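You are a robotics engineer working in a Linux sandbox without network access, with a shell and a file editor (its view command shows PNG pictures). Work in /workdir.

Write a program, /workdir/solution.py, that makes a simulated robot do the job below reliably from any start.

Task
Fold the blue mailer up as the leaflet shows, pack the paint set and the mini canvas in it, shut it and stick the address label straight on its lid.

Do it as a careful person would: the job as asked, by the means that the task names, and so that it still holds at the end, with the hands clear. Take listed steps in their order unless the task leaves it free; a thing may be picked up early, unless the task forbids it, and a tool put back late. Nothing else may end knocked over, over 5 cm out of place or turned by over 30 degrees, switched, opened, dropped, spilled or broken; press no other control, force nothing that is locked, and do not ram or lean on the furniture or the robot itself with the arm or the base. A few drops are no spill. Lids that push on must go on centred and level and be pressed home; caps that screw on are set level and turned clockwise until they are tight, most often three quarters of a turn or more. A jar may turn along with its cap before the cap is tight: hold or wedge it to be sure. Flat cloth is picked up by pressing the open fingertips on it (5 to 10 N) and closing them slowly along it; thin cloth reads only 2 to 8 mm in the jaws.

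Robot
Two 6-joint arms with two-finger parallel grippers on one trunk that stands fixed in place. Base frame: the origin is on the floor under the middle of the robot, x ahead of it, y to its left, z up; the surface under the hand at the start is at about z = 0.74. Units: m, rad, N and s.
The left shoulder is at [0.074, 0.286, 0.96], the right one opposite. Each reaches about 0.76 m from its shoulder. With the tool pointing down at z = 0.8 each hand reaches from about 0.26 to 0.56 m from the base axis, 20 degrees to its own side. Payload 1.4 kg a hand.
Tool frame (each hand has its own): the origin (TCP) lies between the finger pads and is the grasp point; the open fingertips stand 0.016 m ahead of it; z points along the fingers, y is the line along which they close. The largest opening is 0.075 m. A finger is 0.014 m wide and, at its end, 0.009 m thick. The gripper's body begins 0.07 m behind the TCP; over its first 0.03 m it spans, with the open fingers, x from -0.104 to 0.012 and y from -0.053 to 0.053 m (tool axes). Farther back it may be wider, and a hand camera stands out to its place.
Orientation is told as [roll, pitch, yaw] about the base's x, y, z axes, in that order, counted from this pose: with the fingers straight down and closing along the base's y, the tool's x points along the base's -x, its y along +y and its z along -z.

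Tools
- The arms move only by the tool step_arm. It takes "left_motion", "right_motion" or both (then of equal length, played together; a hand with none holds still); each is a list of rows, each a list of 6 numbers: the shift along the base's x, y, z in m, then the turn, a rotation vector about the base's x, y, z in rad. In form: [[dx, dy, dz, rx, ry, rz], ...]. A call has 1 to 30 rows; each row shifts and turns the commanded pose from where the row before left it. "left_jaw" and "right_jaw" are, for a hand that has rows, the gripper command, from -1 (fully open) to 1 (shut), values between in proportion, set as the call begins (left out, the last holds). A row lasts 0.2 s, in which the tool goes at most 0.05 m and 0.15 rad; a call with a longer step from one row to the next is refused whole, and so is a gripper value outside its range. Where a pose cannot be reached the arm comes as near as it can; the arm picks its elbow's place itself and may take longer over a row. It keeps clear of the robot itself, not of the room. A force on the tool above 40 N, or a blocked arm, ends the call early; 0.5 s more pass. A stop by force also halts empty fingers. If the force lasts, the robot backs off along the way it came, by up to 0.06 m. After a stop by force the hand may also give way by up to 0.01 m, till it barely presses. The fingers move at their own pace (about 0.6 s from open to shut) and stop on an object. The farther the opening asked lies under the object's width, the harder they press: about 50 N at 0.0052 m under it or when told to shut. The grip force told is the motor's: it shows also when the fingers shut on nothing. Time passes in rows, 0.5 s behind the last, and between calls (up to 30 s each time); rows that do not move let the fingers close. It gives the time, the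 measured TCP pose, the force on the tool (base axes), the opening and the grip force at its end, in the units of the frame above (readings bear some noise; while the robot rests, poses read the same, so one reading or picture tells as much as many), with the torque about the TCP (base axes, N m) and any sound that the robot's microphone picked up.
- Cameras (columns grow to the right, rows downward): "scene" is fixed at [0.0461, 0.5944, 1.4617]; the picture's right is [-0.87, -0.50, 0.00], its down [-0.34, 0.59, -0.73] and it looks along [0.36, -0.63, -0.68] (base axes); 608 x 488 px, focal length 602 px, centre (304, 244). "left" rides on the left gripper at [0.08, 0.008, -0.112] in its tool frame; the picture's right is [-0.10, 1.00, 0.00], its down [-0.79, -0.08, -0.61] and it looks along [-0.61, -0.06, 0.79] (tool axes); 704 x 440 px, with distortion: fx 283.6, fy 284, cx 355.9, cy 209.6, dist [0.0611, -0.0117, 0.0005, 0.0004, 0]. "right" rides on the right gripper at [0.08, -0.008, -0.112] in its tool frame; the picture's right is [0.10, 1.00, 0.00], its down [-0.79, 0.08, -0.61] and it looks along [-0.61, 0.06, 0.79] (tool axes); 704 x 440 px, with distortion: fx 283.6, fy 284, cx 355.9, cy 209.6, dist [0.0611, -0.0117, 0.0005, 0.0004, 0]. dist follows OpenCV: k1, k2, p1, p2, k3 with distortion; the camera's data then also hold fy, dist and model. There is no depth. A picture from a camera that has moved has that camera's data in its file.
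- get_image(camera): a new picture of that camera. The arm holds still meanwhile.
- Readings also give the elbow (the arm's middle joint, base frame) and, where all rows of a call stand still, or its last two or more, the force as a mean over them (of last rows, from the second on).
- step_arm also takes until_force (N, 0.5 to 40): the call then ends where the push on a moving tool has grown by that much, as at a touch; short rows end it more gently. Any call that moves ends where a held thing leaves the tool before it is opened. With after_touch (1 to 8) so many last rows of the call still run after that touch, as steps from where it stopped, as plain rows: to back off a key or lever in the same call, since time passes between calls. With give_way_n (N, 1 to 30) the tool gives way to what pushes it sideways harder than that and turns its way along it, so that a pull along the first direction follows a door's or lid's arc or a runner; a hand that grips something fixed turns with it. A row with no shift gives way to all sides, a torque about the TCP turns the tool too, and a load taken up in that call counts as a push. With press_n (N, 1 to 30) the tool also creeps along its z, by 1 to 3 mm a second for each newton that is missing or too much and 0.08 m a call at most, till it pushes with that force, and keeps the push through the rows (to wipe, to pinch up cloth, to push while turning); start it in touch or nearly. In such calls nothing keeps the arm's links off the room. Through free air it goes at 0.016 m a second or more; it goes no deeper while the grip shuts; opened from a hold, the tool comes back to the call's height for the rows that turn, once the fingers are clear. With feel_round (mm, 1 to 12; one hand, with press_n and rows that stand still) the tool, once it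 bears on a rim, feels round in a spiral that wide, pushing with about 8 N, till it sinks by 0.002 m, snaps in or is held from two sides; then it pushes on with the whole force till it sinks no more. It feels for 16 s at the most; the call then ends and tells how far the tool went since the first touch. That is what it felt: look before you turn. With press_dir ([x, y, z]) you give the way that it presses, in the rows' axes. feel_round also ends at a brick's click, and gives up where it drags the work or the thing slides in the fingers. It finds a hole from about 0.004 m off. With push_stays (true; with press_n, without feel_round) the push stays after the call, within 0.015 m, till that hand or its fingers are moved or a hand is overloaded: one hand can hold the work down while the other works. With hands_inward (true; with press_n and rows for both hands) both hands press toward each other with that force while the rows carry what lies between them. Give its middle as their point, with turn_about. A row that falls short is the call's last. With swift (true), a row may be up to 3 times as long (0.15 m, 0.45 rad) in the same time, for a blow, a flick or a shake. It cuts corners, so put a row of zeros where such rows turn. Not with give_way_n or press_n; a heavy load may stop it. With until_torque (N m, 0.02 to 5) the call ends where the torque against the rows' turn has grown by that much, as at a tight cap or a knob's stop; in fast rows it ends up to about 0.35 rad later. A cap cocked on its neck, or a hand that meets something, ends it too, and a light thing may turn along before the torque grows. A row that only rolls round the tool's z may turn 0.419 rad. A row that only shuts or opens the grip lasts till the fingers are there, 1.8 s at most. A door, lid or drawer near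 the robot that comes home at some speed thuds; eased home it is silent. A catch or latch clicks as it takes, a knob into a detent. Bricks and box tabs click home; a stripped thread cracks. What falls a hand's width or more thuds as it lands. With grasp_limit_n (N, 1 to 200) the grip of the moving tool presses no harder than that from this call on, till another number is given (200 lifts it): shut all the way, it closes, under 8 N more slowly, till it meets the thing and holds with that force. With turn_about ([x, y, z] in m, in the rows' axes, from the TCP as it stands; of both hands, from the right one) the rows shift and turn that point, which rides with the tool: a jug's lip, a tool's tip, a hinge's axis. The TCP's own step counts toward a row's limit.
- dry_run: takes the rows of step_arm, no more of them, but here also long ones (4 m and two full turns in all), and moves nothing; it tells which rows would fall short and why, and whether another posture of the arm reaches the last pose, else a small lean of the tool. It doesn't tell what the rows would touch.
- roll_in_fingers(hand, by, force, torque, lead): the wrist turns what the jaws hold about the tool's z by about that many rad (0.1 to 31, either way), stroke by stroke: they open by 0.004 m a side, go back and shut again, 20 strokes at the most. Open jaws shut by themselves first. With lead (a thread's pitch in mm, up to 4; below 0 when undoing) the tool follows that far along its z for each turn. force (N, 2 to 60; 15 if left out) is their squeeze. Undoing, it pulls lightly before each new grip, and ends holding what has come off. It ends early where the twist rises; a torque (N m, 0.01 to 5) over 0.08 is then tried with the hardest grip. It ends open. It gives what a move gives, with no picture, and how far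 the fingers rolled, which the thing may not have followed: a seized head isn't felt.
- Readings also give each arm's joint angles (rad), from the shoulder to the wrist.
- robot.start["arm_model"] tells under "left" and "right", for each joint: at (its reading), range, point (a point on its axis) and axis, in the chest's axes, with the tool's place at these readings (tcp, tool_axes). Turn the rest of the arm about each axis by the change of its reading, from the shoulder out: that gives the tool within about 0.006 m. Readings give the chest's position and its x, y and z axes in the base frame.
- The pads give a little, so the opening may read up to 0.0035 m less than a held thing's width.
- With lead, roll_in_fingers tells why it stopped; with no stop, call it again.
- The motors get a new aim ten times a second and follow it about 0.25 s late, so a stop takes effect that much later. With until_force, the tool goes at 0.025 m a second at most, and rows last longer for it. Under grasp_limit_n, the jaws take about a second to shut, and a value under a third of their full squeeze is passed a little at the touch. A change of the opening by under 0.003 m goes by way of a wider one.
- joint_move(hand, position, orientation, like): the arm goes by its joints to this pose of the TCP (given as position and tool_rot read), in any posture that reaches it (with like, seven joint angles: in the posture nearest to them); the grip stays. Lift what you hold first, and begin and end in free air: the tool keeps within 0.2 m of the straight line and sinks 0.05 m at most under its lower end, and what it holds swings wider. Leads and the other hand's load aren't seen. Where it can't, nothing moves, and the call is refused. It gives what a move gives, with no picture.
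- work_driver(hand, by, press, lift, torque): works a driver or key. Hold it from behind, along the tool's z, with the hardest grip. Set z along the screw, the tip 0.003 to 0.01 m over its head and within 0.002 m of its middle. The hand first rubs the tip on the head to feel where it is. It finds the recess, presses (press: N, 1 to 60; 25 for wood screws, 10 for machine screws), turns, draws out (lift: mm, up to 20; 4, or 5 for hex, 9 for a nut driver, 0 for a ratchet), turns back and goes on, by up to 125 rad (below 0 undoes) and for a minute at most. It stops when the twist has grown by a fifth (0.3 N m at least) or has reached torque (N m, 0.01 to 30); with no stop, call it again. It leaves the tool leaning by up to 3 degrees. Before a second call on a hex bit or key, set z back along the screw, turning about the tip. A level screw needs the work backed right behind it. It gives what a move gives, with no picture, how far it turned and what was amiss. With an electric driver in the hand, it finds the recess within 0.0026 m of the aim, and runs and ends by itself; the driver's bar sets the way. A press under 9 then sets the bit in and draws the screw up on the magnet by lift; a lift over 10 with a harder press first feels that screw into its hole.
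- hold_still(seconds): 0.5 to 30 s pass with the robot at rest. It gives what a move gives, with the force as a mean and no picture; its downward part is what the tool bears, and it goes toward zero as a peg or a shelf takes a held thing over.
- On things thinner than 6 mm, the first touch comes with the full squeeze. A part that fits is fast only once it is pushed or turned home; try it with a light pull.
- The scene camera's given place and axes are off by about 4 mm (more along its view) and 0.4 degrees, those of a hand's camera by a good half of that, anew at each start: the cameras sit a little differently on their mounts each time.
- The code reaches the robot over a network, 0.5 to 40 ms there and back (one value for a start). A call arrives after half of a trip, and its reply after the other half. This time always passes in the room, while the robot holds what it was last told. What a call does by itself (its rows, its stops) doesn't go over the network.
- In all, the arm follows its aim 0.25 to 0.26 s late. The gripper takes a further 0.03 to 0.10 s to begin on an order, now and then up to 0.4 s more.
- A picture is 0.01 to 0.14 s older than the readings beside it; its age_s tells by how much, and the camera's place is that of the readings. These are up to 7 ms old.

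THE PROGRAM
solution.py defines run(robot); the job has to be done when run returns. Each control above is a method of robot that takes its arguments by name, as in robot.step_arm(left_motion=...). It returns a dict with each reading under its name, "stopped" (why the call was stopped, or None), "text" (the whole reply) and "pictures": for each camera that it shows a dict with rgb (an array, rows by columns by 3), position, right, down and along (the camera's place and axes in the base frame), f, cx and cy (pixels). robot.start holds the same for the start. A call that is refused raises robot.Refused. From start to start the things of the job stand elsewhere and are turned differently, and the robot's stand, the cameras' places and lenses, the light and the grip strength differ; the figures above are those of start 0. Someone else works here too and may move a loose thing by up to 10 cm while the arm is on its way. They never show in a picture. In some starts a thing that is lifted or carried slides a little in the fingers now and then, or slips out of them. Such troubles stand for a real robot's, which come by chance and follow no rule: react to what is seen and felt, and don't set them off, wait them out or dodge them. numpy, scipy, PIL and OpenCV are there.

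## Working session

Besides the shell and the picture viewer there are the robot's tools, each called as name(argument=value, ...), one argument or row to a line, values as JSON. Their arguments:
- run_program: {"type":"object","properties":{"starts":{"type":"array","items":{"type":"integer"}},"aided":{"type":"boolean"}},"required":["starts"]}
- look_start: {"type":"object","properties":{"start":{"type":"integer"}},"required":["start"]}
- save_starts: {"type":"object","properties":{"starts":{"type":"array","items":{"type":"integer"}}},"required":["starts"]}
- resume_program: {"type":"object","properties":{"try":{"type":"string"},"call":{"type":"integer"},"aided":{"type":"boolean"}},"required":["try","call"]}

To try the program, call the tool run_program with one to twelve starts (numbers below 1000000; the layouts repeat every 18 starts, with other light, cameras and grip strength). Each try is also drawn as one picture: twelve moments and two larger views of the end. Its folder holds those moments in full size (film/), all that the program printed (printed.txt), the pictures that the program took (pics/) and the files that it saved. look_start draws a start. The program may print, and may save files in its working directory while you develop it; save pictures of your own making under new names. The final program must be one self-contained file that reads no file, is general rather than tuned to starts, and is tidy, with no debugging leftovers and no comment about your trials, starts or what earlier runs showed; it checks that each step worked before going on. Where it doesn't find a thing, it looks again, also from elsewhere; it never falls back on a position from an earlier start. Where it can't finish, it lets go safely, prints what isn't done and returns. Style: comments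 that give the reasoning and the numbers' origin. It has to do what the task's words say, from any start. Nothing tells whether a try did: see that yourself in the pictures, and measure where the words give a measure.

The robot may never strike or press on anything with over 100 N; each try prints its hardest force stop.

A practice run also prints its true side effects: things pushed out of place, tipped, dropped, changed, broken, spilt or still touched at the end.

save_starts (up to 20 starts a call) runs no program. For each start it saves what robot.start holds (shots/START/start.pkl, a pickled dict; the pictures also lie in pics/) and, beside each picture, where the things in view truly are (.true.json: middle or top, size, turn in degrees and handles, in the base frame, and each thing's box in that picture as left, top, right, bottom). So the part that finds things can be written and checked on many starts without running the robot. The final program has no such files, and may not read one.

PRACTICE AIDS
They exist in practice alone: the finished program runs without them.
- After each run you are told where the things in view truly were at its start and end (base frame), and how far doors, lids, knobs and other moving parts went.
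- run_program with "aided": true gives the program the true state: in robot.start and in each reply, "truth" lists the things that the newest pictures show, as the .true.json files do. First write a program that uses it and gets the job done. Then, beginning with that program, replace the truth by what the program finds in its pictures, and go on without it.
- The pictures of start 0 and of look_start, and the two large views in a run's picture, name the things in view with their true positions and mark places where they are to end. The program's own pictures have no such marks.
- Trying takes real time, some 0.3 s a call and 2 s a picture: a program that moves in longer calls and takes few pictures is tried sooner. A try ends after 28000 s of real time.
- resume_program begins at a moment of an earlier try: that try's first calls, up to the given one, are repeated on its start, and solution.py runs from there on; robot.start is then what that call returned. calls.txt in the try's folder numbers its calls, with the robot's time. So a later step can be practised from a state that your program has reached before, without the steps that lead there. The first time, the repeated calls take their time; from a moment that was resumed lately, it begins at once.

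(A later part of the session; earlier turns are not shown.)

```bash
cd /workdir; cat src/plan.py src/pack.py
```

```text
class Room:
    """The table and how far each point above it is from the things that stand there."""
    CELL = 0.007
    CORNER = np.array([0.0, -0.77, TABLE])
    SHAPE, LEVELS = (130, 220), 80

    def __init__(self, heights, table):
        self.heights, self.table = heights, table
        points = self.cells()[:, :, None] + (np.arange(self.LEVELS) * self.CELL)[:, None] * EZ
        plate = trunk_distance(points)
        # What else each kind of thing must keep off: a hand that works alone has the other arm parked beside it.
        # The shelf's size includes the margin that the robot keeps with its hands, which the card doesn't need.
        self.robot = {"card": plate + 0.012, "hand": plate} | {
            hand: np.minimum(plate, box_distance(points, pose([0.19, -side * 0.41, 1.17]), [0.18, 0.085, 0.21]))
            for hand, side in zip(HANDS, (1, -1))}
        self.set_things([])

    @classmethod
    def unseen(cls):
        """The room before it is mapped: the table's loose things are up to 0.08 m high, leaflets stand at its back."""
        x = cls.cells()[..., 0]
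        return cls(np.clip(3 * (x - 0.48), 0.08, 0.35), x > 0)

    @classmethod
    def mapped(cls, views, blank, boxes):
        """From pictures of the table with the flat blank and some known loose things on it."""
        cells = cls.cells()
        wood, free = [camera.shows("wood") for camera in views], [1 - camera.hidden for camera in views]

        def shows_table(z):
            """Whether about half of the pictures show the table behind each cell at this height."""
            seen, in_view = (sum(table_map(camera, np.float32(image), cls.CELL, cls.CORNER[:2], cls.SHAPE, TABLE + z)
                                 for camera, image in zip(views, images)) for images in (wood, free))
            return seen > np.maximum(0.9, 0.42 * in_view)

        bare = ndimage.binary_opening(shows_table(0), np.ones((3, 3)))
        # The table is square to the robot; its front and its left end are where most of the wood stops.
        rows, columns = np.flatnonzero(bare.sum(1) > 25), np.flatnonzero(bare.sum(0) > 15)
        table = np.zeros(cls.SHAPE, bool)
        table[rows[0] + 1:, :columns[-1]] = True
        flat = apply(inv(blank), cells)
        known = bare | ~table | np.array([[cv2.pointPolygonTest(OUTLINE.astype(np.float32), p[:2], True) > -0.012
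                                           for p in row] for row in flat])
        for T, half in boxes:
            known |= (np.abs(apply(inv(T), cells))[..., :2] < half[:2] + 0.012 + half[2]).all(-1)
        known = ~ndimage.binary_opening(~known, np.ones((3, 3)), border_value=1)
        # Where no table shows past a thing, it is a leaflet, which leans back by 1 in 3.
        behind = cells[..., 0] - np.maximum.accumulate(np.where(known, cells[..., 0], 0), 0)
        heights = np.where(known, 0, np.minimum(0.01 + 3 * behind, 0.4))
        for z in np.arange(0.22, 0.01, -0.02):
            heights[~known & shows_table(z)] = z
        return cls(heights, table)

    @classmethod
    def cells(cls):
        return np.dstack([*(np.indices(cls.SHAPE) * cls.CELL + cls.CORNER[:2, None, None]), np.full(cls.SHAPE, TABLE)])

    def set_things(self, boxes):
        """Adds loose things, each a pose and its half sizes, to what stands fixed."""
        heights = self.heights.copy()
        for T, half in boxes:
            under = (np.abs(apply(inv(T), self.cells()))[..., :2] < half[:2]).all(-1)
            heights[under] = np.maximum(heights[under], T[2, 3] + half[2] - TABLE)
        free = (np.arange(self.LEVELS) + 0.5) * self.CELL > heights[..., None]
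        field = (ndimage.distance_transform_edt(free) - 0.5) * self.CELL
        self.fields = {kind: np.minimum(field, near).astype(np.float32).ravel() for kind, near in self.robot.items()}

    def index(self, points, axis):
        cell = ((points[..., axis] - self.CORNER[axis]) / self.CELL + 0.5).astype(np.int32)
        return np.clip(cell, 0, (*self.SHAPE, self.LEVELS)[axis] - 1)

    def gap(self, balls, kind="hand"):
        flat = (self.index(balls, 0) * self.SHAPE[1] + self.index(balls, 1)) * self.LEVELS + self.index(balls, 2)
        return (self.fields[kind][flat] - balls[..., 3]).min(-1)

    def bears(self, points):
        return self.table[self.index(points, 0), self.index(points, 1)].all(-1)


# A clearance of GOOD covers what the arms' calibration and their sag leave open; under TIGHT nothing is tried.
GOOD, TIGHT = 0.014, 0.005


class Way:
    """One hand's part in a step: key poses in the mailer's frame, the first of them in free air."""

    def __init__(self, poses, shape, how, cost=0.0, presses=False, only=None, shared=slice(None)):
        self.poses, self.shape, self.how, self.cost = np.array(poses), shape, how, cost
        self.presses = presses   # on the card, so that the table must be under its last pose
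        self.only = only         # the arm that it is for, if not for both
        self.shared = shared     # the poses at which the other hand is there too

    def clearance(self, arm, stations, room, alone):
        T = stations[:, None] @ self.poses
        gap = np.where((room.bears(T[:, -1:, :3, 3]) | (not self.presses)) & (self.only in (None, arm)), 1.0, -1.0)
        for k in range(len(self.poses)):
            ok = gap > TIGHT
            gap[ok] = np.minimum(gap[ok], arm.reach(T[ok, k]))
        for k in range(len(self.poses)):
            ok = gap > TIGHT
            balls = arm.kin.shape(T[ok, k], self.shape[OUTERMOST])
            gap[ok] = np.minimum(gap[ok], room.gap(balls, arm.hand if alone else "hand"))
        return gap


class Step:
    """Something to be done to the mailer. It offers ways for the working hand and for one that holds."""
    name = ""
    support = [(0, 0)]   # places on the blank (mm) that need the table under them
    failures = ()        # the arm, the way and the station of each try that didn't work

    def ways(self, m):
        raise NotImplementedError

    def holds(self, m):
        return None

    def states(self, m):
        return [m]


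class Choice:
    """The best way of doing a step, for each of many places of the mailer (stations)."""

    def __init__(self, step, bench):
        self.step, self.m, self.room, self.arms = step, bench.mailer.own(), bench.room, bench.arms
        self.ways, self.holds = step.ways(self.m), step.holds(self.m)
        self.weigh(bench.mailer.T[None])

    def weigh(self, stations):
        step, m, room, self.stations = self.step, self.m, self.room, stations
        self.space = np.where(room.bears(placed(stations, np.pad(step.support, ((0, 0), (0, 2))) / 1000)), 1.0, -1.0)
        for state in step.states(m):
            # The card may come nearer to things than a hand may: where it lies is known better.
            self.space = np.minimum(self.space, mailer_gap(state, stations, room) + 0.008)
        self.work = self.values(self.ways, self.space > TIGHT, room, self.holds is None)
        for arm, how, T in step.failures:
            # What has failed at about this station is left as a last resort, and that arm is trusted less there.
            near = np.linalg.norm((stations - T)[:, :2] @ [[0.1, 0], [0, 0], [0, 0], [0, 1]], axis=(1, 2)) < 0.04
            share = np.where(near, np.array([[0.15 if way.how == how else 0.7] for way in self.ways] or 1), 1)
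            values = self.work[self.arms.index(arm)]
            values[:] = np.minimum(values, TIGHT + share * (values - TIGHT))
        self.value = self.work.max((0, 1))
        if self.holds is not None:
            self.hold = self.values(self.holds, self.value > TIGHT, room, False)
            self.value = np.minimum(self.work.max(1), self.hold.max(1)[::-1]).max(0)

    def values(self, ways, wanted, room, alone):
        """Clearance less cost, by arm, way and station."""
        out = np.full((2, max(1, len(ways)), len(wanted)), -1.0)
        for (a, arm), (w, way) in itertools.product(enumerate(self.arms), enumerate(ways)):
            gap = np.minimum(way.clearance(arm, self.stations[wanted], room, alone), self.space[wanted])
            out[a, w, wanted] = np.minimum(gap, 2 * GOOD) - way.cost
        return out

    def best(self, k):
        """At one station: the value, the working arm and its way, the holding arm and its way."""
        best = (-1.0, None, None, None, None)
        S = self.stations[k]
        for flat in np.argsort(-self.work[..., k], None)[:12]:
            a, w = np.unravel_index(flat, self.work.shape[:2])
            value = self.work[a, w, k]
            if value <= max(best[0], TIGHT):
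                break
            arm, way, other = self.arms[a], self.ways[w], self.arms[1 - a]
            if self.holds is None:
                return value, arm, way, None, None
            swept = arm.kin.shape(S @ way.poses[way.shared], way.shape).reshape(-1, 4)
            small, large = swept[swept[:, 3] < 0.01], swept[swept[:, 3] >= 0.01]
            tree = cKDTree(small[:, :3])
            for h in np.argsort(-self.hold[1 - a, :, k])[:40]:
                if self.hold[1 - a, h, k] <= max(best[0], TIGHT):
                    break
                balls = other.kin.shape(S @ self.holds[h].poses[-1], SHUT_HAND)
                distance, nearest = tree.query(balls[:, :3])
                # The robot itself keeps its hands 0.012 m apart.
                apart = min((distance - balls[:, 3] - small[nearest, 3]).min() - 0.007, gap_between(large, balls) - 0.003)
                both = min(value, self.hold[1 - a, h, k], apart)
                if both > best[0]:
                    best = (both, arm, way, other, self.holds[h])
        return best


def mailer_gap(m, stations, room):
    """How far the mailer is from the things on the table, and from the robot, at each station."""
    gaps, rims = [], m.rims()
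    for part in np.array_split(stations, len(stations) // 2000 + 1):
        gaps.append(room.gap(placed(part, rims), "card"))
    return np.concatenate(gaps)


def handles(m):
    """Holds by which the mailer can be slid about: on standing flaps and walls, or with both fingertips on the card."""
    spots = [("front", u, -84) for u in (-35, 35)] + [("tuck", 0, 232)]
    spots += [(("inner", s), s * 188, 0) for s in (1, -1)] + [(("wing", s), s * 104, 160) for s in (1, -1)]
    spots = [(name, u, v) for name, u, v in spots if 55 < m.slope(name) < 110 and m.at(name, u, v)[2] < 0.075]
    spots += [(("outer", s), s * 125, -10) for s in (1, -1) if m.locked(s)]
    ways = []
    for (name, u, v), flip, tilt in itertools.product(spots, (1, -1), (0, -20, 20) if len(spots) < 4 else (0,)):
        # The jaws come down nearer to upright than the flap stands, and turn it that far.
        turn = np.clip(88 - m.slope(name), -8, 18)
        G, own = m.folded({name: m.angles[name] + turn}).grasping(name, u, v, flip, tilt), [name]
        if name[0] == "outer":
            G, own = shifted(G, 0.0034 * m.way(name, 0, 0, 1)), [key for key in PANELS if key[1] == name[1]]
        poses, width = [shifted(G, -0.055 * G[:3, 2]), G], 0.028 + 0.001 * abs(turn)
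        if m.gap(placed(np.array(poses), hand_shape(width)), own).min() > 0.005:
            # A pull on the front wall could bend it open again while nothing holds it.
            ways.append(Way(poses, hand_shape(width), (name, width), abs(tilt) * 1e-4 + 0.002 * (name == "front")))
    if not ways:
        shut = m.slope("lid") > 170
        for name, v in [("lid", 156)] if shut else [("floor", 0), ("lid", 156)] if m.angles["back"] < 10 else []:
            for facing in range(0, 360, 90):
                G = with_tip(m.at(name, 0, v, 0 if shut else 3), m.leaning(0, 0, facing))
                ways.append(Way([shifted(G, 0.04 * EZ), G], OPEN_HAND, (name, 0.065), presses=True))
    return ways


class Routes:
    """The stations that the mailer can be slid to, with what it takes to get there."""
    STEP = (0.015, 0.015, math.radians(7.5))
    REGRASP = 25   # as costly as so many steps

    def __init__(self, bench):
        m, room = bench.mailer.own(), bench.room
        here = np.r_[bench.mailer.T[:2, 3], yaw_of(bench.mailer.T)]
        spans = [np.arange(min(0, round((low - at) / step)), max(0, round((high - at) / step)) + 1)
                 for at, step, low, high in zip(here, self.STEP, (0.2, -0.34), (0.54, 0.22))] + [np.arange(48)]
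        index = np.stack(np.meshgrid(*spans, indexing="ij"), -1)
        places = here + index.reshape(-1, 3) * self.STEP
        stations = np.array([on_table(0, 0, yaw) for yaw in places[:48, 2]])[index[..., 2].ravel()]
        stations[:, :2, 3] = places[:, :2]
        first = np.flatnonzero(~index.reshape(-1, 3).any(1))[0]
        gap = mailer_gap(m, stations, room)
        middle = placed(stations, np.array([[0, 0.02, 0, 0], [0, 0.06, 0, 0]]))
        free = (gap >= min(0.004, gap[first])) & room.bears(middle)
        free[first] = True
        number = np.where(free, np.cumsum(free) - 1, -1).reshape(index.shape[:3])
        self.stations, self.gap, self.first, n = stations[free], gap[free], number.ravel()[first], free.sum()
        self.grasps = [(arm, way) for arm in bench.rig.arms.values() for way in handles(m)]
        # One layer of the graph for the mailer let go, and one for each grasp.
        padded = np.pad(number, ((1, 1), (1, 1), (0, 0)), constant_values=-1)
        steps = [(np.roll(padded, d, (0, 1, 2))[1:-1, 1:-1][number >= 0], np.linalg.norm(d))
                 for d in itertools.product((-1, 0, 1), repeat=3) if d > (0, 0, 0)]
        near = np.clip(1 - self.gap / 0.015, 0, 2) * 6
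        edges = [(np.zeros(0, int),) * 3]
        for layer, (arm, way) in enumerate(self.grasps, 1):
            reach = way.clearance(arm, self.stations, room, True)
            ok = reach > 0.01
            a = np.flatnonzero(ok)
            edges.append((a, a + layer * n, self.REGRASP * (0.5 + 100 * way.cost) + 0 * a))
            for b, length in steps:
                a = np.flatnonzero(ok & (b >= 0) & ok[b])
                edges.append((a + layer * n, b[a] + layer * n, length * (1 + near[a] + near[b[a]])))
        a, b, cost = map(np.concatenate, zip(*edges))
        graph = sparse.csr_matrix((cost, (a, b)), shape=(n * (len(self.grasps) + 1),) * 2)
        cost, self.before = dijkstra(graph, False, self.first, True)
        self.cost = cost[:n]

    def first_stroke(self, goal):
        """The grasp and the stations of the first part of the way to a station, and whether that is all of it."""
        nodes, n = [goal], len(self.stations)
        while nodes[-1] != self.first:
            nodes.append(self.before[nodes[-1]])
        stroke = list(itertools.takewhile(lambda node: node >= n, nodes[-2::-1]))
        return self.grasps[stroke[0] // n - 1], self.stations[np.array(stroke) % n], len(stroke) == len(nodes) - 2


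class BendTuck(Step):
    """Pinches the tuck flap again and bends it forward, while it keeps the lid down."""
    name = "bend the tuck flap"
    BEND = [(-75, 75), (-92, 110), (-92, 128)]   # lid, tuck flap
    LET_GO = (-66, 82)

    def done(self, m, tries):
        return m.angles["tuck"] > 58

    def states(self, m):
        return [m, m.folded({"lid": self.BEND[0][0], "tuck": 40}), m.folded({"lid": self.BEND[-1][0], "tuck": 90})]

    def holds(self, m):
        slants = [(0, 0)] + list(itertools.product(range(180, 361, 30), (10, 20)))
        return floor_holds(m, [m], [("floor", u, -22) for u in (-35, 0, 35)], slants, (0, 180)) + rim_holds(m, [m], (-35,))

    def pinching(self, m, lid, tuck, u, flip, tilt):
        return m.folded({"lid": lid, "tuck": tuck}).grasping("tuck", u, 217, flip, tilt)

    def ways(self, m):
        ways = []
        for how in itertools.product((-25, 25), (1, -1), (0, -15, 15)):
            # The jaws come over the flap nearly upright, and turn it that far as they shut.
            keys = [(m.angles["lid"], max(m.angles["tuck"], 75 - m.slope("lid")))] + self.BEND + [self.LET_GO]
            poses = [self.pinching(m, *key, *how) for key in keys]
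            gap = min(m.folded({"lid": lid}).gap(placed(T, upper(SHUT_HAND, 0.01)), ["tuck"]) for T, (lid, _) in zip(poses, keys))
            if gap > 0.004:
                poses = [poses[0] @ pose([0, 0, -0.06])] + poses + [poses[-1] @ pose([0, 0, -0.06])]
                ways.append(Way(poses, AJAR_HAND, how, max(0, 0.01 - gap) + 1e-4 * abs(how[2])))
        return ways

    def run(self, bench, arm, way, holder, hold):
        rig, m, poses = bench.rig, bench.mailer, list(bench.mailer.T @ way.poses)
        bench.press(holder, hold, 18)
        bench.travel(arm, poses[0], 0.07)
        rig.move({arm: poses[1]}, speed=0.1)
        rig.play({arm: [arm.aim] * 6}, {arm: 0}, grasp_limit_n=200)
        if not 0.001 < arm.opening < 0.007:
            raise Trouble("the jaws missed the tuck flap")
        lid, tuck = self.BEND[-1]
        bent, twist = m.folded({"lid": lid}), crease_moment(0.147, tuck - 15)
        last = arm.loaded(poses[-3], 1.5 * twist / 0.095 * bent.way("lid", 0, 0, -1), bent.at("lid", way.how[0], 203),
                          twist * m.T[:3, 0])
        rig.move({arm: poses[2:-3] + [last]}, speed=0.08)
        rig.wait(10)
        debug_look(bench, arm, "tuck")
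        rig.move({arm: poses[-2]}, speed=0.08)
        rig.grip({arm: 0.03})
        rig.move({arm: poses[-1]}, speed=0.15)
        bench.let_go(holder)
        bench.look(arm)


class Pack(Step):
    """Lays a thing lengthwise into the middle of the box, on what is there already."""

    def __init__(self, bench, thing, level):
        self.bench, self.thing, self.name = bench, thing, f"pack the {thing.name}"
        self.place = pose([0, 0.001, CARD + level])

    def done(self, m, tries):
        return self.thing.packed

    def ways(self, m):
        ways = []
        for (arm, tilt), (gap, _) in self.bench.grasps_on(self.thing).items():
            for flip in (1, -1):
                G = self.place @ self.thing.grasp(flip, tilt)
                poses = np.array([shifted(G, 0.075 * EZ), shifted(G, 0.03 * EZ), G])
                shape = hand_shape(2 * self.thing.half[1] + 0.008)
                inside = m.gap(placed(poses, upper(shape, 0.01))).min()
                if inside > -0.001:   # the box gives way to a finger that grazes it
                    ways.append(Way(poses, shape, (flip, tilt), max(0, GOOD - gap) / 2 + 1e-4 * abs(tilt), only=arm))
        return ways

    def run(self, bench, arm, way, *_):
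        bench.carry(self.thing, arm, *way.how, bench.mailer.T @ self.place, 0.075)
        bench.look(arm)


class Shut(Step):
    """One finger brings the lid over; with the other it pinches the tuck flap in and takes it past the front wall."""
    name = "shut the lid"
    ON_LID, ON_FLAP = 35, 26   # mm from the flap's crease
    # The lid's slope and the flap's angle. From 107 degrees on, the flap's edge passes inside the front wall.
    TUCK = [(136, 95), (138, 110), (138, 122), (148, 122), (159, 118)]

    def done(self, m, tries):
        return m.slope("lid") > 174

    def closing(self, m, slope, tuck=None):
        return m.folded({"lid": slope - m.angles["back"], "tuck": m.angles["tuck"] if tuck is None else tuck})

    def states(self, m):
        return [m] + [self.closing(m, slope) for slope in (90, 135)] + [self.closing(m, 180, 90)]

    def holds(self, m):
        return rim_holds(m, self.states(m), (-25, 0, 25))

    def jaws(self, m, u, flip, tilt, slope, tuck=None, lean=None, width=0.075):
        """The hand's pose and opening with the rear finger on the lid; with no lean given, the other is on the flap."""
        m = self.closing(m, slope, tuck)
        tip = m.at("lid", u, 203 - self.ON_LID, 0)
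        if lean is None:
            chord = tip - m.at("tuck", u, 203 + self.ON_FLAP, 0)
            back, width = unit(chord), np.linalg.norm(chord)
        else:
            back = m.T[:3, :3] @ rot(-math.radians(lean) * EX) @ EY
            # While the lid hangs back, it is its free end that the finger touches.
            tip = tip + max(0, (m.at("lid", u, 204.5, 0) - tip) @ back) * back
        up = cross(m.T[:3, 0], back)
        return tool(tip - back * width / 2, -rot(math.radians(tilt) * back) @ up, flip * back), width

    def stroke(self, m, *how):
        rest = m.slope("lid")
        keys = [(slope, None, 22) for slope in np.linspace(min(rest - 8, 120), 134, 6)] + [(135, None)] + self.TUCK
        stroke = [self.jaws(m, *how, *key) for key in keys]
        return stroke + [self.jaws(m, *how, *key) for key in [(160, None, 2, stroke[-1][1]), (160, None, 2), (180, None, 0)]]

    def ways(self, m):
        ways = []
        for how in itertools.product((-25, 25), (1, -1), (0, -15, 15)):
            poses = [T for T, _ in self.stroke(m, *how)]
            poses = [poses[0] @ pose([0, 0, -0.07])] + [poses[k] for k in (0, 3, 5, 6, 9, 11, -1)]
            ways.append(Way(poses + [shifted(poses[-1], 0.05 * EZ)], OPEN_HAND, how, 1e-4 * abs(how[2])))
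        return ways

    def run(self, bench, arm, way, holder, hold):
        rig, m = bench.rig, bench.mailer
        stroke = self.stroke(m, *way.how)
        bench.press(holder, hold, 16)
        bench.travel(arm, m.T @ way.poses[0], 0.075)
        rig.move({arm: [T for T, _ in stroke[:6]]}, speed=0.08)
        debug_look(bench, arm, "over")
        for T, width in stroke[6:-1]:
            rig.move({arm: T}, speed=0.06, jaws={arm: width}, grasp_limit_n=40)
            debug_look(bench, arm, "tuck", round(width * 1000))
        for force in (0, 10, 20):
            rig.move({arm: arm.loaded(stroke[-1][0], -force * EZ, m.at("floor", way.how[0], 49 - 95 + self.ON_LID, HEIGHT))}, speed=0.05)
            debug_look(bench, arm, "home", force)
        rig.move({arm: m.T @ way.poses[-1]}, speed=0.1)
        bench.let_go(holder)
        bench.look(arm)


class StickLabel(Step):
    """Peels the label off its feeder by its free end and lays it on the lid, where the other hand pins it."""
    name = "stick the label on"
    SPOT = np.array([0.018, 0.0015, HEIGHT / 1000])   # as the leaflet draws it
    PINCH, EDGE = -0.024, -0.014   # along the label: the fingertips, and the feeder's edge, where it bends
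    # While it is laid, the fingertips' height and how far they fall back, so that the far end stays where it lands.
    LAY = [(0.075, -0.018), (0.05, -0.018), (0.034, -0.016), (0.02, -0.008), (0.009, -0.002), (0.003, 0)]

    def __init__(self, bench, turn):
        self.bench, self.label, self.place = bench, bench.label, pose(self.SPOT, rot(math.radians(turn) * EZ))

    def done(self, m, tries):
        return self.label.packed

    def pinching(self, aside, bend, flip):
        """In the label's frame: the hand comes from one side by some degrees and bends the end up by some more."""
        R = rot(-math.radians(bend) * EX)
        return tool(self.EDGE * EY + R @ ((self.PINCH - self.EDGE) * EY), R @ rot(math.radians(aside) * EZ) @ EY, flip * R @ EZ)

    def picks(self):
        """For each arm and angle of the hand on the label: the clearance and the grasp."""
        bench, found = self.bench, {}
        bench.note_things(without=self.label)
        for arm, aside, flip, bend in itertools.product(bench.arms, (0, 20, -20, 40, -40), (1, -1), (30, 40, 50, 60)):
            G = shifted(self.label.T, self.label.height * EZ) @ self.pinching(aside, bend, flip)
            way = Way([G @ pose([0, 0, -0.03]), G, shifted(G, 0.08 * EZ)], AJAR_HAND, None)
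            gap = min(way.clearance(arm, np.eye(4)[None], bench.room, True)[0], 2 * GOOD) - 5e-5 * bend
            feeder = box_distance(placed(G, upper(AJAR_HAND, 0.02))[:, :3], *self.label.box()).min()
            if feeder > 0.008 and gap > found.get((arm, aside, flip), (0.002,))[0]:
                found[arm, aside, flip] = (gap, G)
        bench.note_things()
        return found

    def holds(self, m):
        spot = apply(self.place, 0.012 * EY)
        slants = [(0, 0)] + list(itertools.product(math.degrees(yaw_of(self.place)) + np.arange(0, 181, 45), (15, 30)))
        keys = list(itertools.product([None], slants, range(0, 360, 45)))
        return clear_holds(m, [m], keys, [standing_on(spot, m.leaning(*slant, facing)) for _, slant, facing in keys], 0.05)

    def ways(self, m):
        ways = []
        for ((arm, aside, flip), (gap, _)), bend in itertools.product(self.picks().items(), (35, 50)):
            G = self.pinching(aside, bend, flip)
            poses = [self.place @ shifted(G, (up + 0.005 * (bend < 40)) * EZ - back * EY) for up, back in self.LAY]
            away = shifted(poses[-1], -0.035 * self.place[:3, 1] + 0.004 * EZ)
            if m.gap(placed(poses[-1], upper(SHUT_HAND, 0.025))) > 0.002:
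                ways.append(Way(poses + [away, shifted(away, 0.05 * EZ)], SHUT_HAND, (aside, flip, bend),
                                max(0, GOOD - gap) / 2 + 5e-5 * abs(aside), only=arm, shared=slice(-3, None)))
        return ways

    def run(self, bench, arm, way, holder, hold):
        rig, label, poses = bench.rig, self.label, list(bench.mailer.T @ way.poses)
        bench.park(holder)
        G = self.picks()[(arm, *way.how[:2])][1]
        bench.note_things(without=label)
        bench.travel(arm, shifted(G @ pose([0, 0, -0.03]), 0.03 * EZ), 0.036)
        bench.note_things()
        rig.move({arm: [G @ pose([0, 0, -0.03]), G]}, speed=0.05)
        rig.play({arm: [arm.aim] * 6}, {arm: 0}, grasp_limit_n=20)
        out = -label.T[:3, 1]
        rig.move({arm: [shifted(G, way * out + up * EZ) for way, up in ((0.005, 0.015), (-0.005, 0.04), (-0.01, 0.08))]},
                 speed=0.04)
        arm.load = np.array([[0, 0, 0.035, 0.01], [0, 0, 0.06, 0.015]])
        bench.travel(arm, poses[0])
        arm.load = arm.load[:0]
        label_note(bench, arm, 'above')
        rig.move({arm: poses[1:-2]}, speed=0.04)
        label_note(bench, arm, 'laid')
        bench.press(holder, hold, 9)
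        label_note(bench, arm, 'pinned')
        rig.move({arm: shifted(arm.aim, 0.003 * EZ)}, jaws={arm: 0.008})
        rig.move({arm: poses[-2]}, speed=0.02)
        label_note(bench, arm, 'back')
        rig.move({arm: poses[-1]}, speed=0.1)
        bench.let_go(holder)
        label_note(bench, arm, 'free')
        label.packed = True
        bench.look(holder)


class SmoothLabel(Step):
    """Dabs the label down all over."""
    name = "press the label down"

    def done(self, m, tries):
        return tries > 0

    def ways(self, m):
        return [Way([with_tip(StickLabel.SPOT + [0, v, up], m.leaning(0, 0, facing))
                     for v, up in ((0, 0.05), (-0.03, 0), (0.03, 0))], OPEN_HAND, facing) for facing in (90, 270)]

    def run(self, bench, arm, way, *_):
        rig, (above, first, last) = bench.rig, bench.mailer.T @ way.poses
        bench.travel(arm, above, 0.034)
        for width, shares in ((0.034, np.linspace(0.05, 0.95, 5)), (0.01, np.linspace(0.95, 0.05, 5))):
            dabs = [between(first, last, share) for share in shares]
            rig.move({arm: [P for T in dabs for P in (shifted(T, 0.008 * EZ), shifted(T, -0.002 * EZ),
                                                      *[arm.loaded(T, -6 * EZ)] * 3, shifted(T, 0.008 * EZ))]},
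                     speed=0.05, jaws={arm: width})
        rig.move({arm: above}, speed=0.15)
        label_note(bench, arm, 'smooth')
        bench.look(arm)
```

```bash
cd /workdir; ls runs | tail -60 | tr '\n' ' '; echo; for r in 064 065 066; do for d in runs/${r}_*; do echo == $d; cut -c1-230 $d/out.txt | tail -22; done; done; cat src/dev.py; cat b o
```

```text
047_start10 048_start10 049_start10 050_start10 051_start10 052_start10 053_start10 054_start10 055_start10 056_start10 057_start10 058_start10 059_start10 060_start10 061_start10 062_start10 063_start10 064_start10 065_start10 066_start10 067_start0 067_start1 067_start2 067_start3 067_start4 067_start5 068_start10 069_start10 070_start10 071_start10 072_start10 073_start11 073_start12 073_start14 073_start2 073_start4 073_start5 074_start0 074_start1 074_start10 074_start14 074_start15 074_start4 074_start8 075_start10 075_start15 075_start2 075_start8 076_start11 076_start15 076_start2 076_start4 076_start5 076_start8 077_start11 077_start15 077_start2 077_start4 077_start5 077_start8 
== runs/064_start10
   look  [0.345, -0.136] -1.0   
-- crease the top flap right {'cost': 0.0, 'along': 22, 'flip': 1} None
   look riw=14 [0.335, -0.134] -2.0   
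   look riw=31 [0.322, -0.13] -3.0   
   look riw=35 [0.328, -0.127] -3.0   
   look riw=38 rwt=36 [0.328, -0.124] -3.0   
   look  [0.328, -0.124] -3.0   
== mark b 109
== runs/065_start10
   look riw=41 rwt=38 [0.328, -0.123] -3.0   
station [ 0.35 -0.12] -40 [25.4] 40.414
   look riw=38 [0.341, -0.125] -40.0   
-- raise a side wall right {'cost': 0.002} ((('outer', -1), -118, 0), (130, 26), 135)
   look riw=31 row=28 rwt=32 [0.341, -0.126] -40.0   
== mark e 129
Traceback (most recent call last):
  File "solution.py", line 1727, in run
    try: main(rec)
         ~~~~^^^^^
  File "solution.py", line 1782, in main
    step,(arm,way,holder,hold)=b.arrange([self]); m=b.mailer; print(arm.hand,way.v,way.flip)
                               ~~~~~~~~~^^^^^^^^
  File "solution.py", line 1196, in arrange
    raise Trouble("there is no room to " + steps[0].name)
<run_path>.Trouble: there is no room to roll a side wall over

== runs/066_start10
   33 [75.1 17.8 35.4] [1. 3. 1.] 32.9 1 riw=66 row=85 rwt=74 [0.308, -0.109] -76.0   
   24 [80.2 18.  28.8] [-1.  5.  0.] 26.7 2 riw=74 row=81 rwt=82 [0.308, -0.109] -76.0   
   end [81.7 17.4 25.7] [1. 0. 8.] 14.4 21 riw=94 row=89 rwt=76 [0.308, -0.109] -76.0   
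== mark f 165
0.003858315447562889 (np.int64(-35), (210, 45), 300)
   over [ 81.2 -35.7  70.4] [-4. -1.  2.] 0.0 44 riw=106 row=87 rwt=73 [0.308, -0.107] -76.0   
   5 [ 76.9 -36.2  55.8] [-4. -1.  5.] 0.0 44 riw=99 rwt=82 [0.306, -0.108] -75.0   
   10 [ 77.3 -38.3  52.3] [-7. -1. 13.] 0.0 45 riw=96 row=85 rwt=85 [0.306, -0.108] -74.0   heard: click
Traceback (most recent call last):
  File "solution.py", line 1727, in run
    try: main(rec)
         ~~~~^^^^^
  File "solution.py", line 1800, in main
    rig.move({holder:[holder.loaded(shifted(P,-0.002*EZ),-F*EZ)]*3},speed=0.02); debug_look(b,holder,F)
    ~~~~~~~~^^^^^^^^^^^^^^^^^^^^^^^^^^^^^^^^^^^^^^^^^^^^^^^^^^^^^^^^^^^^^^^^^^^
  File "solution.py", line 479, in move
    return self.play(paths, jaws, **options)
           ~~~~~~~~~^^^^^^^^^^^^^^^^^^^^^^^^
  File "solution.py", line 464, in play
    raise Trouble(next(line for line in reply["text"].splitlines() if "out of reach" in line))
<run_path>.Trouble: left hand out of reach, approached as far as the arm can: row 2 (row 2: the arm would meet the robot's body; short by 0.003 m and 0.017 rad)



import pickle,base64,builtins,traceback
np.set_printoptions(precision=2,suppress=True,linewidth=200)
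_out=open('out.txt','w')
def print(*a): builtins.print(*a,file=_out,flush=True)
class Rec:
    """development only: records all replies"""
    def __init__(s, robot):
        s.r=robot; s.start=robot.start; s.Refused=robot.Refused; s.log=[('start',{},robot.start)]; s.n=N0; s.truth={}; s.marks={}; s.last={}
        s.see(robot.start)
    def see(s,r):
        for t in r.get('truth',[]): s.truth[t['name']]=dict(t,n=s.n)
    def __getattr__(s,name):
        f=getattr(s.r,name)
        def g(**k):
            s.n+=1; r=f(**k); s.see(r)
            rr=dict(r,n=s.n)
            if 'pictures' in rr:
                rr['pictures']={c:dict(p,rgb=cv2.imencode('.png',np.asarray(p['rgb']))[1]) for c,p in rr['pictures'].items()}
            s.log.append((name,k,rr)); return r
        return g
    def angles(s):
        return ' '.join(f"{''.join(w[0] for w in n[12:].split())}={t['now']:.0f}" for n,t in sorted(s.truth.items()) if 'now' in t and t['n']==s.n and abs(t['now']-s.last.get(n,0))>1.5 and not s.last.update({n:t['now']}))
    def save(s): pickle.dump(s.log,open('log.pkl','wb'))
def mark(rig,name,**extra):
    r=rig.robot; d={h:{k:v for k,v in a.__dict__.items() if k!='kin'} for h,a in rig.arms.items()}
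    r.marks[name]=dict(n=r.n,arms=d,kin={h:a.kin.__dict__ for h,a in rig.arms.items()},extra=extra)
    r.marks[name]=pickle.loads(pickle.dumps(r.marks[name]))
    pickle.dump(r.marks,open('marks.pkl','wb')); print('== mark',name,r.n)
def restore(robot):
    rig=Rig.__new__(Rig); rig.robot=robot; rig.arms={}; rig.reply=robot.start; rig.clicks=0
    for h in HANDS:
        a=Arm.__new__(Arm); a.__dict__.update(STATE['arms'][h]); a.kin=Kinematics.__new__(Kinematics); k=a.kin; k.__dict__.update(STATE['kin'][h]); rig.arms[h]=a
        k.zero,_,o=k.layout(k.tool); k.sense=np.sign([k.axes[0,2],1,1,1,k.axes[4]@o,k.axes[5]@k.tool[:3,2]])
        a.load=np.zeros((0,4)); a.usual_weight=a.weight(a.kin.posture(pose([0.38,0.1*a.side,0.78],DOWN)))[1]
    rig.left,rig.right=rig.arms['left'],rig.arms['right']
    rig.take(robot.start)
    for a in rig.arms.values():
        if np.linalg.norm(a.reading[:3,3]-a.command[:3,3])>0.004: print('anchor',a.hand,(a.reading[:3,3]-a.command[:3,3])*1000); rig.anchor(a)
    return rig,STATE['extra']
def run(robot):
    rec=Rec(robot)
    try: main(rec)
    except Exception: print(traceback.format_exc()); builtins.print('EXC')
    finally: rec.save()
#!/bin/bash
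# b eN [run mark]
e=$1; shift; cat x.py $e.py > /tmp/exp.py; python3 build.py /tmp/exp.py "$@"
#!/bin/bash
n=$(ls runs|tail -1|cut -c1-3); for d in runs/${1:-$n}_*; do echo "## $d"; sed 's/np.float64//g; s/\(\.[0-9][0-9][0-9]\)[0-9]\{5,\}/\1/g; s/  */ /g' $d/out.txt | grep -v '^ *[~^]*$'; done
```

```bash
cd /workdir; diff old/src_076/fold.py src/fold.py | head -150; grep -h ' t [0-9]* cpu' runs/077_start2/out.txt runs/077_start11/out.txt; cat util.py
```

```text
115c115
<         C = Mailer(bench.mailer.T).crease(self.flap, along)
---
>         C, excess = Mailer(bench.mailer.T).crease(self.flap, along), 0
119c119
<             return arm.loaded(T, -force * EZ, apply(C, [at - 0.004, 0, CARD / 2]) if lean >= 0 else None)
---
>             return arm.loaded(T, -(force and force - excess) * EZ, apply(C, [at - 0.004, 0, CARD / 2]) if lean >= 0 else None)
128c128
<                             for lean in np.linspace(0, self.ROCK, 6)]}, speed=0.06)
---
>                             for lean in np.linspace(0, self.ROCK, 6)]}, speed=0.06, again=1)
137a138,139
>         # An error in height shows as one in force; about 4 N of the reading are the joints' friction.
>         excess = np.clip(arm.force[2] - 18, -4, 6)
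142c144
<                      grasp_limit_n=16 if steep else 11)
---
>                      again=2, grasp_limit_n=16 if steep else 11)
149c151
<                          {arm: width}, grasp_limit_n=25)
---
>                          {arm: width}, again=2, grasp_limit_n=25)
168c170
<         hinge, lever = np.array([at - 0.0076, CARD / 2]), 0.7 * self.length
---
>         lever, excess = 0.7 * self.length, 0
171c173
<         def aim(angle):
---
>         def push(angle, least=0):
175a178,180
>             # At the last the inner finger makes way for the flap's edge.
>             inner = at - 0.0007 * max(0, angle - 136)
>             hinge = np.array([inner - 0.0076, CARD / 2])
178c183
<             T = standing(C, at, math.degrees(math.atan2(chord[1], chord[0])), width, flip)
---
>             T = standing(C, inner, math.degrees(math.atan2(chord[1], chord[0])), width, flip)
180,182c185,189
<             force = max(17, 11 + down)
<             x, z = hinge + chord * down / force
<             return arm.loaded(T, -force * EZ, apply(C, [x, 0, z])), width
---
>             force = max(17, min(11 + down, 21), least)
>             x, z = hinge + chord * min(1, (down + max(0, least - 21)) / force)
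>             rig.move({arm: arm.loaded(T, (excess - force) * EZ, apply(C, [x, 0, z]))}, speed=0.08,
>                      jaws=None if least else {arm: width}, again=2, grasp_limit_n=40)
>             return arm.force[2] - 3 - force
186,188c193,197
<         for angle in np.arange(self.goal, 80, -12)[::-1]:
<             T, width = aim(angle)
<             rig.move({arm: T}, speed=0.08, jaws={arm: width}, grasp_limit_n=40)
---
>         excess = np.clip(arm.force[2] - 18, -4, 6)
>         for angle in np.arange(self.goal, 80, -10)[::-1]:
>             excess = np.clip(excess + 0.6 * push(angle), -8, 12)
>         if self.flap == "front":
>             push(self.goal, 27)   # its ears now rub on the side walls
190c199
<         debug_look(bench, arm, 'held')
---
>         debug_look(bench, arm, 'held', excess)
192,193c201
<             T, width = aim(angle)
<             rig.move({arm: T}, speed=0.1, jaws={arm: width})
---
>             push(angle)
203c211
<     GOAL = 154
---
>     FREE, GOAL = 134, 166   # from the first on, pressing straight down will do, and the other hand makes way
213c221
<             self.pushed(m, 110), self.pushed(m, self.GOAL), m.folded({"back": 76, "lid": -48, "tuck": 15})]
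---
>             self.pushed(m, 110), self.pushed(m, self.FREE + 6), m.folded({"back": 76, "lid": -48, "tuck": 15})]
218,219c226,227
<         return floor_holds(m, self.states(m), [("floor", u, v) for u in (-45, -25, 0, 25, 45) for v in (-17, -20)], slants,
<                            (0, 180), 0.006)
---
>         return floor_holds(m, self.states(m), [("floor", u, v) for u in (-45, -25, 0, 25, 45) for v in (-13, -18)], slants,
>                            (0, 180), 0.003)
226c234
<             push = [self.on_lid(m, b, u, 182, flip, tilt, bias) for b, bias in ((80, 22), (110, 0), (self.GOAL, 0))]
---
>             push = [self.on_lid(m, b, u, 182, flip, tilt, bias) for b, bias in ((80, 22), (110, 0), (140, 0), (self.GOAL, 0))]
228c236
<             poses = [shifted(first, -0.06 * first[:3, 2]), first] + lift[::2] + push + [shifted(last, -0.085 * last[:3, 2])]
---
>             poses = [shifted(first, -0.06 * first[:3, 2]), first] + lift + push + [shifted(last, -0.085 * last[:3, 2])]
230c238
<                 ways.append(Way(poses, AJAR_HAND, (u, flip, tilt), abs(tilt) * 1e-4))
---
>                 ways.append(Way(poses, AJAR_HAND, (u, flip, tilt), abs(tilt) * 1e-4, shared=slice(-2)))
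234c242
<         return m.folded({"back": 88, "lid": -50}).grasping("lid", u, v, flip, tilt)
---
>         return m.folded({"back": 93, "lid": -56}).grasping("lid", u, v, flip, tilt)
266c274,279
<         def aim(angle, bias=0):
---
>         def sunk(angle):
>             """The wall's angle by the fingertips' height alone; the lid gives by 3 degrees between the pads."""
>             slope = math.radians(self.pushed(m, angle).slope("lid") - 3)
>             return 180 - math.degrees(math.asin(np.clip((tips()[1] - depth * math.sin(slope)) / wall, 0, 1)))
> 
>         def aim(angle, bias=0, straight_down=False):
269,272c282,285
<             bend = -now.angles["lid"]
<             twist = crease_moment(0.157, bend)
<             push = (crease_moment(0.17, angle) + twist) / wall * now.way("back", 0, 0, 1)
<             return arm.loaded(self.on_lid(m, angle, u, v, *how, bias), 0.7 * push, now.at("lid", u, 108.2),
---
>             twist = crease_moment(0.157, -now.angles["lid"])
>             normal = now.way("back", 0, 0, 1)
>             push = (crease_moment(0.17, angle) + twist) / wall * (EZ / normal[2] if straight_down else normal)
>             return arm.loaded(self.on_lid(m, angle, u, v, *how, bias), 0.65 * push, now.at("lid", u, 108.2),
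280,284c293,305
<         for _ in range(6):
<             if wall_angle() > self.GOAL - 1.5:
<                 break
<             angle = min(angle + 0.8 * (self.GOAL - wall_angle()), 170)
<             rig.move({arm: [aim(angle)] * 2}, speed=0.06)
---
>         for _ in range(4):
>             if wall_angle() < self.FREE - 2:
>                 angle = min(angle + 0.9 * (self.FREE - wall_angle()), 150)
>                 rig.move({arm: [aim(angle)] * 2}, speed=0.06)
>         rig.move({arm: aim(self.FREE + 2, straight_down=True)}, speed=0.06)
>         debug_look(bench, arm, "free", angle, wall_angle(), sunk(self.FREE + 2))
>         bench.let_go(holder)
>         angle = self.GOAL - 6
>         rig.move({arm: [aim(a, straight_down=True) for a in np.linspace(self.FREE + 8, angle, 3)]}, speed=0.06)
>         for _ in range(4):
>             if sunk(angle) < self.GOAL - 2 and arm.force[2] < 28:
>                 angle = min(angle + self.GOAL - sunk(angle), angle + 8, 180)
>                 rig.move({arm: [aim(angle, straight_down=True)] * 2}, speed=0.06)
286,287c307,308
<         debug_look(bench, arm, "back", angle, wall_angle())
<         rig.move({arm: [self.on_lid(m, angle, u, v, *how) for angle in (130, 110)]
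---
>         debug_look(bench, arm, "back", angle, wall_angle(), sunk(angle))
>         rig.move({arm: [self.on_lid(m, angle, u, v, *how) for angle in (150, 130, 110)]
291d311
<         bench.let_go(holder)
310c330
<         self.ear, self.side, self.name = (wall + " ear", side), side, f"turn a {wall} ear in"
---
>         self.wall, self.ear, self.side, self.name = wall, (wall + " ear", side), side, f"turn a {wall} ear in"
317c337,338
  t 70 cpu 12
  t 627 cpu 26
  t 694 cpu 36
  t 835 cpu 43
  t 896 cpu 47
  t 955 cpu 52
  t 71 cpu 12
  t 705 cpu 33
  t 774 cpu 42
  t 925 cpu 51
  t 1026 cpu 56
  t 1093 cpu 61
def sub(f,a,b,n=1):
    s=open(f).read(); assert a in s,(f,a); open(f,'w').write(s.replace(a,b) if n==0 else s.replace(a,b,n))
def cut(f,a,b,new=''):
    s=open(f).read(); i=s.index(a); j=s.index(b,i) if b else len(s); open(f,'w').write(s[:i]+new+s[j:])
```

```bash
cd /workdir; grep -E '^## |^ (free|back) |-- fold the back' /tmp/o.txt | cut -c1-210 | head -40
```

```text
## runs/077_start11
-- fold the back wall left (-25, -1, 20) (('floor', -25, -18), (-158.198, 10.770), 180)
 free 131.452 139.427 150.6 [-27.7 71.3 78.7] [ 1. -1. 14.] 2.9 41 bw=140 lbe=-11 l=-103 tf=4 [0.404, -0.164] 5.0 
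 back 167.97 170.749 166.309 [-25. 47.3 63.9] [ 1. 2. 14.] 3.3 44 bw=150 lbe=-34 l=-118 rbe=-34 tf=7 [0.411, -0.185] 5.0 
## runs/077_start15
-- fold the back wall right (25, 1, -20) (('floor', 25, -18), (-21.801, 10.770), 0)
 free 130.899 136.666 147.379 [26.2 71.1 80.2] [ 1. -1. 13.] 2.7 35 bw=140 l=-100 rbe=-9 tf=4 [0.378, 0.046] 178.0 
 back 169.925 171.237 166.438 [23.1 44.9 62.9] [-1. 1. 14.] 3.6 40 bw=150 lbe=-38 l=-118 rbe=-38 tf=8 [0.384, 0.07] 178.0 
## runs/077_start2
-- fold the back wall left (25, 1, -20) (('floor', -25, -18), (-168.690, 20.396), 180)
 free 131.891 137.882 149.948 [27.6 72.8 79.4] [-1. -0. 13.] 3.0 38 bw=137 lbe=-4 l=-101 rbe=-4 tf=5 [0.491, -0.096] 69.0 
 back 167.119 168.444 166.368 [23.6 50.2 63.8] [-1. 1. 12.] 3.6 42 bw=147 lbe=-25 l=-116 rbe=-25 tf=8 [0.509, -0.108] 69.0 
## runs/077_start4
-- fold the back wall left (-25, -1, -20) (('floor', 0, -18), (-168.690, 20.396), 180)
 free 150 134.232 142.097 [-29.5 77.7 89.8] [ 2. 4. 22.] 2.3 52 bw=5 l=110 tf=-73 [0.406, -0.057] 28.0 
 back 160 156.108 147.274 [-28.2 54.8 83.9] [-3. 2. 28.] 2.1 52 bw=23 fw=82 rlw=82 tf=-96 [0.406, -0.057] 27.0 1 
-- fold the back wall left (-25, -1, 0) (('floor', -25, -18), (-158.198, 10.770), 180)
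-- fold the back wall left (-25, -1, 20) (('floor', -25, -18), (-158.198, 10.770), 180)
-- fold the back wall left (-25, -1, 20) (('floor', -25, -18), (-158.198, 10.770), 180)
-- fold the back wall left (-25, -1, 0) (('floor', -25, -18), (-90.0, 4.0), 180)
## runs/077_start5
-- fold the back wall left (-25, -1, -20) (('floor', 0, -18), (-168.690, 20.396), 180)
 free 138.479 136.385 139.439 [-27.8 71.2 90. ] [ 0. 3. 22.] 2.0 52 bw=7 l=110 tf=-76 [0.427, 0.072] 40.0 
 back 160 156.786 144.541 [-27.6 49. 84.4] [-3. 2. 31.] 1.9 52 bw=23 llw=83 rlw=80 tf=-99 [0.427, 0.071] 39.0 
-- fold the back wall left (-25, -1, 0) (('floor', -25, -18), (-158.198, 10.770), 180)
-- fold the back wall left (-25, -1, 20) (('floor', -25, -18), (-158.198, 10.770), 180)
-- fold the back wall left (-25, -1, 20) (('floor', -25, -18), (-158.198, 10.770), 180)
-- fold the back wall left (25, -1, 20) (('floor', -25, -18), (-90.0, 4.0), 180)
## runs/077_start8
-- fold the back wall right (25, 1, -20) (('floor', 25, -18), (-21.801, 10.770), 0)
 free 132.712 123.498 176.098 [31.1 92.6 52.9] [0. 0. 6.] 3.6 46 bw=20 fw=78 l=26 row=2 tf=17 [0.474, 0.181] 164.0 12 
 back 160 146.021 180.0 [30.6 76.2 37.5] [0. 4. 8.] 4.0 47 bw=25 l=29 tf=20 [0.479, 0.197] 164.0 25 
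-- fold the back wall right (25, 1, 0) (('floor', 25, -18), (-21.801, 10.770), 0)
 free 132.149 110.314 180.0 [ 28.6 102.6 42.7] [3. 3. 1.] 0.0 44 bw=9 tf=67 [0.417, 0.082] 165.0 
 back 160 124.081 180.0 [26.6 86.6 24.4] [1. 2. 2.] 0.0 44 [0.416, 0.081] 165.0 11 
-- fold the back wall right (25, 1, -20) (('floor', 25, -18), (-21.801, 10.770), 0)
 free 137.08 137.628 142.321 [30.1 67.8 84.9] [-0. 2. 20.] 2.1 57 l=110 tf=-80 [0.403, 0.095] 172.0 
 back 180 180.044 167.835 [28.3 19.8 71.5] [ 4. -0. 23.] 2.0 57 bw=41 llw=81 rlw=81 tf=-108 [0.404, 0.097] 173.0 
-- fold the back wall right (25, 1, 0) (('floor', 25, -18), (-21.801, 10.770), 0)
-- fold the back wall right (25, 1, -20) (('floor', 25, -18), (-21.801, 10.770), 0)
```

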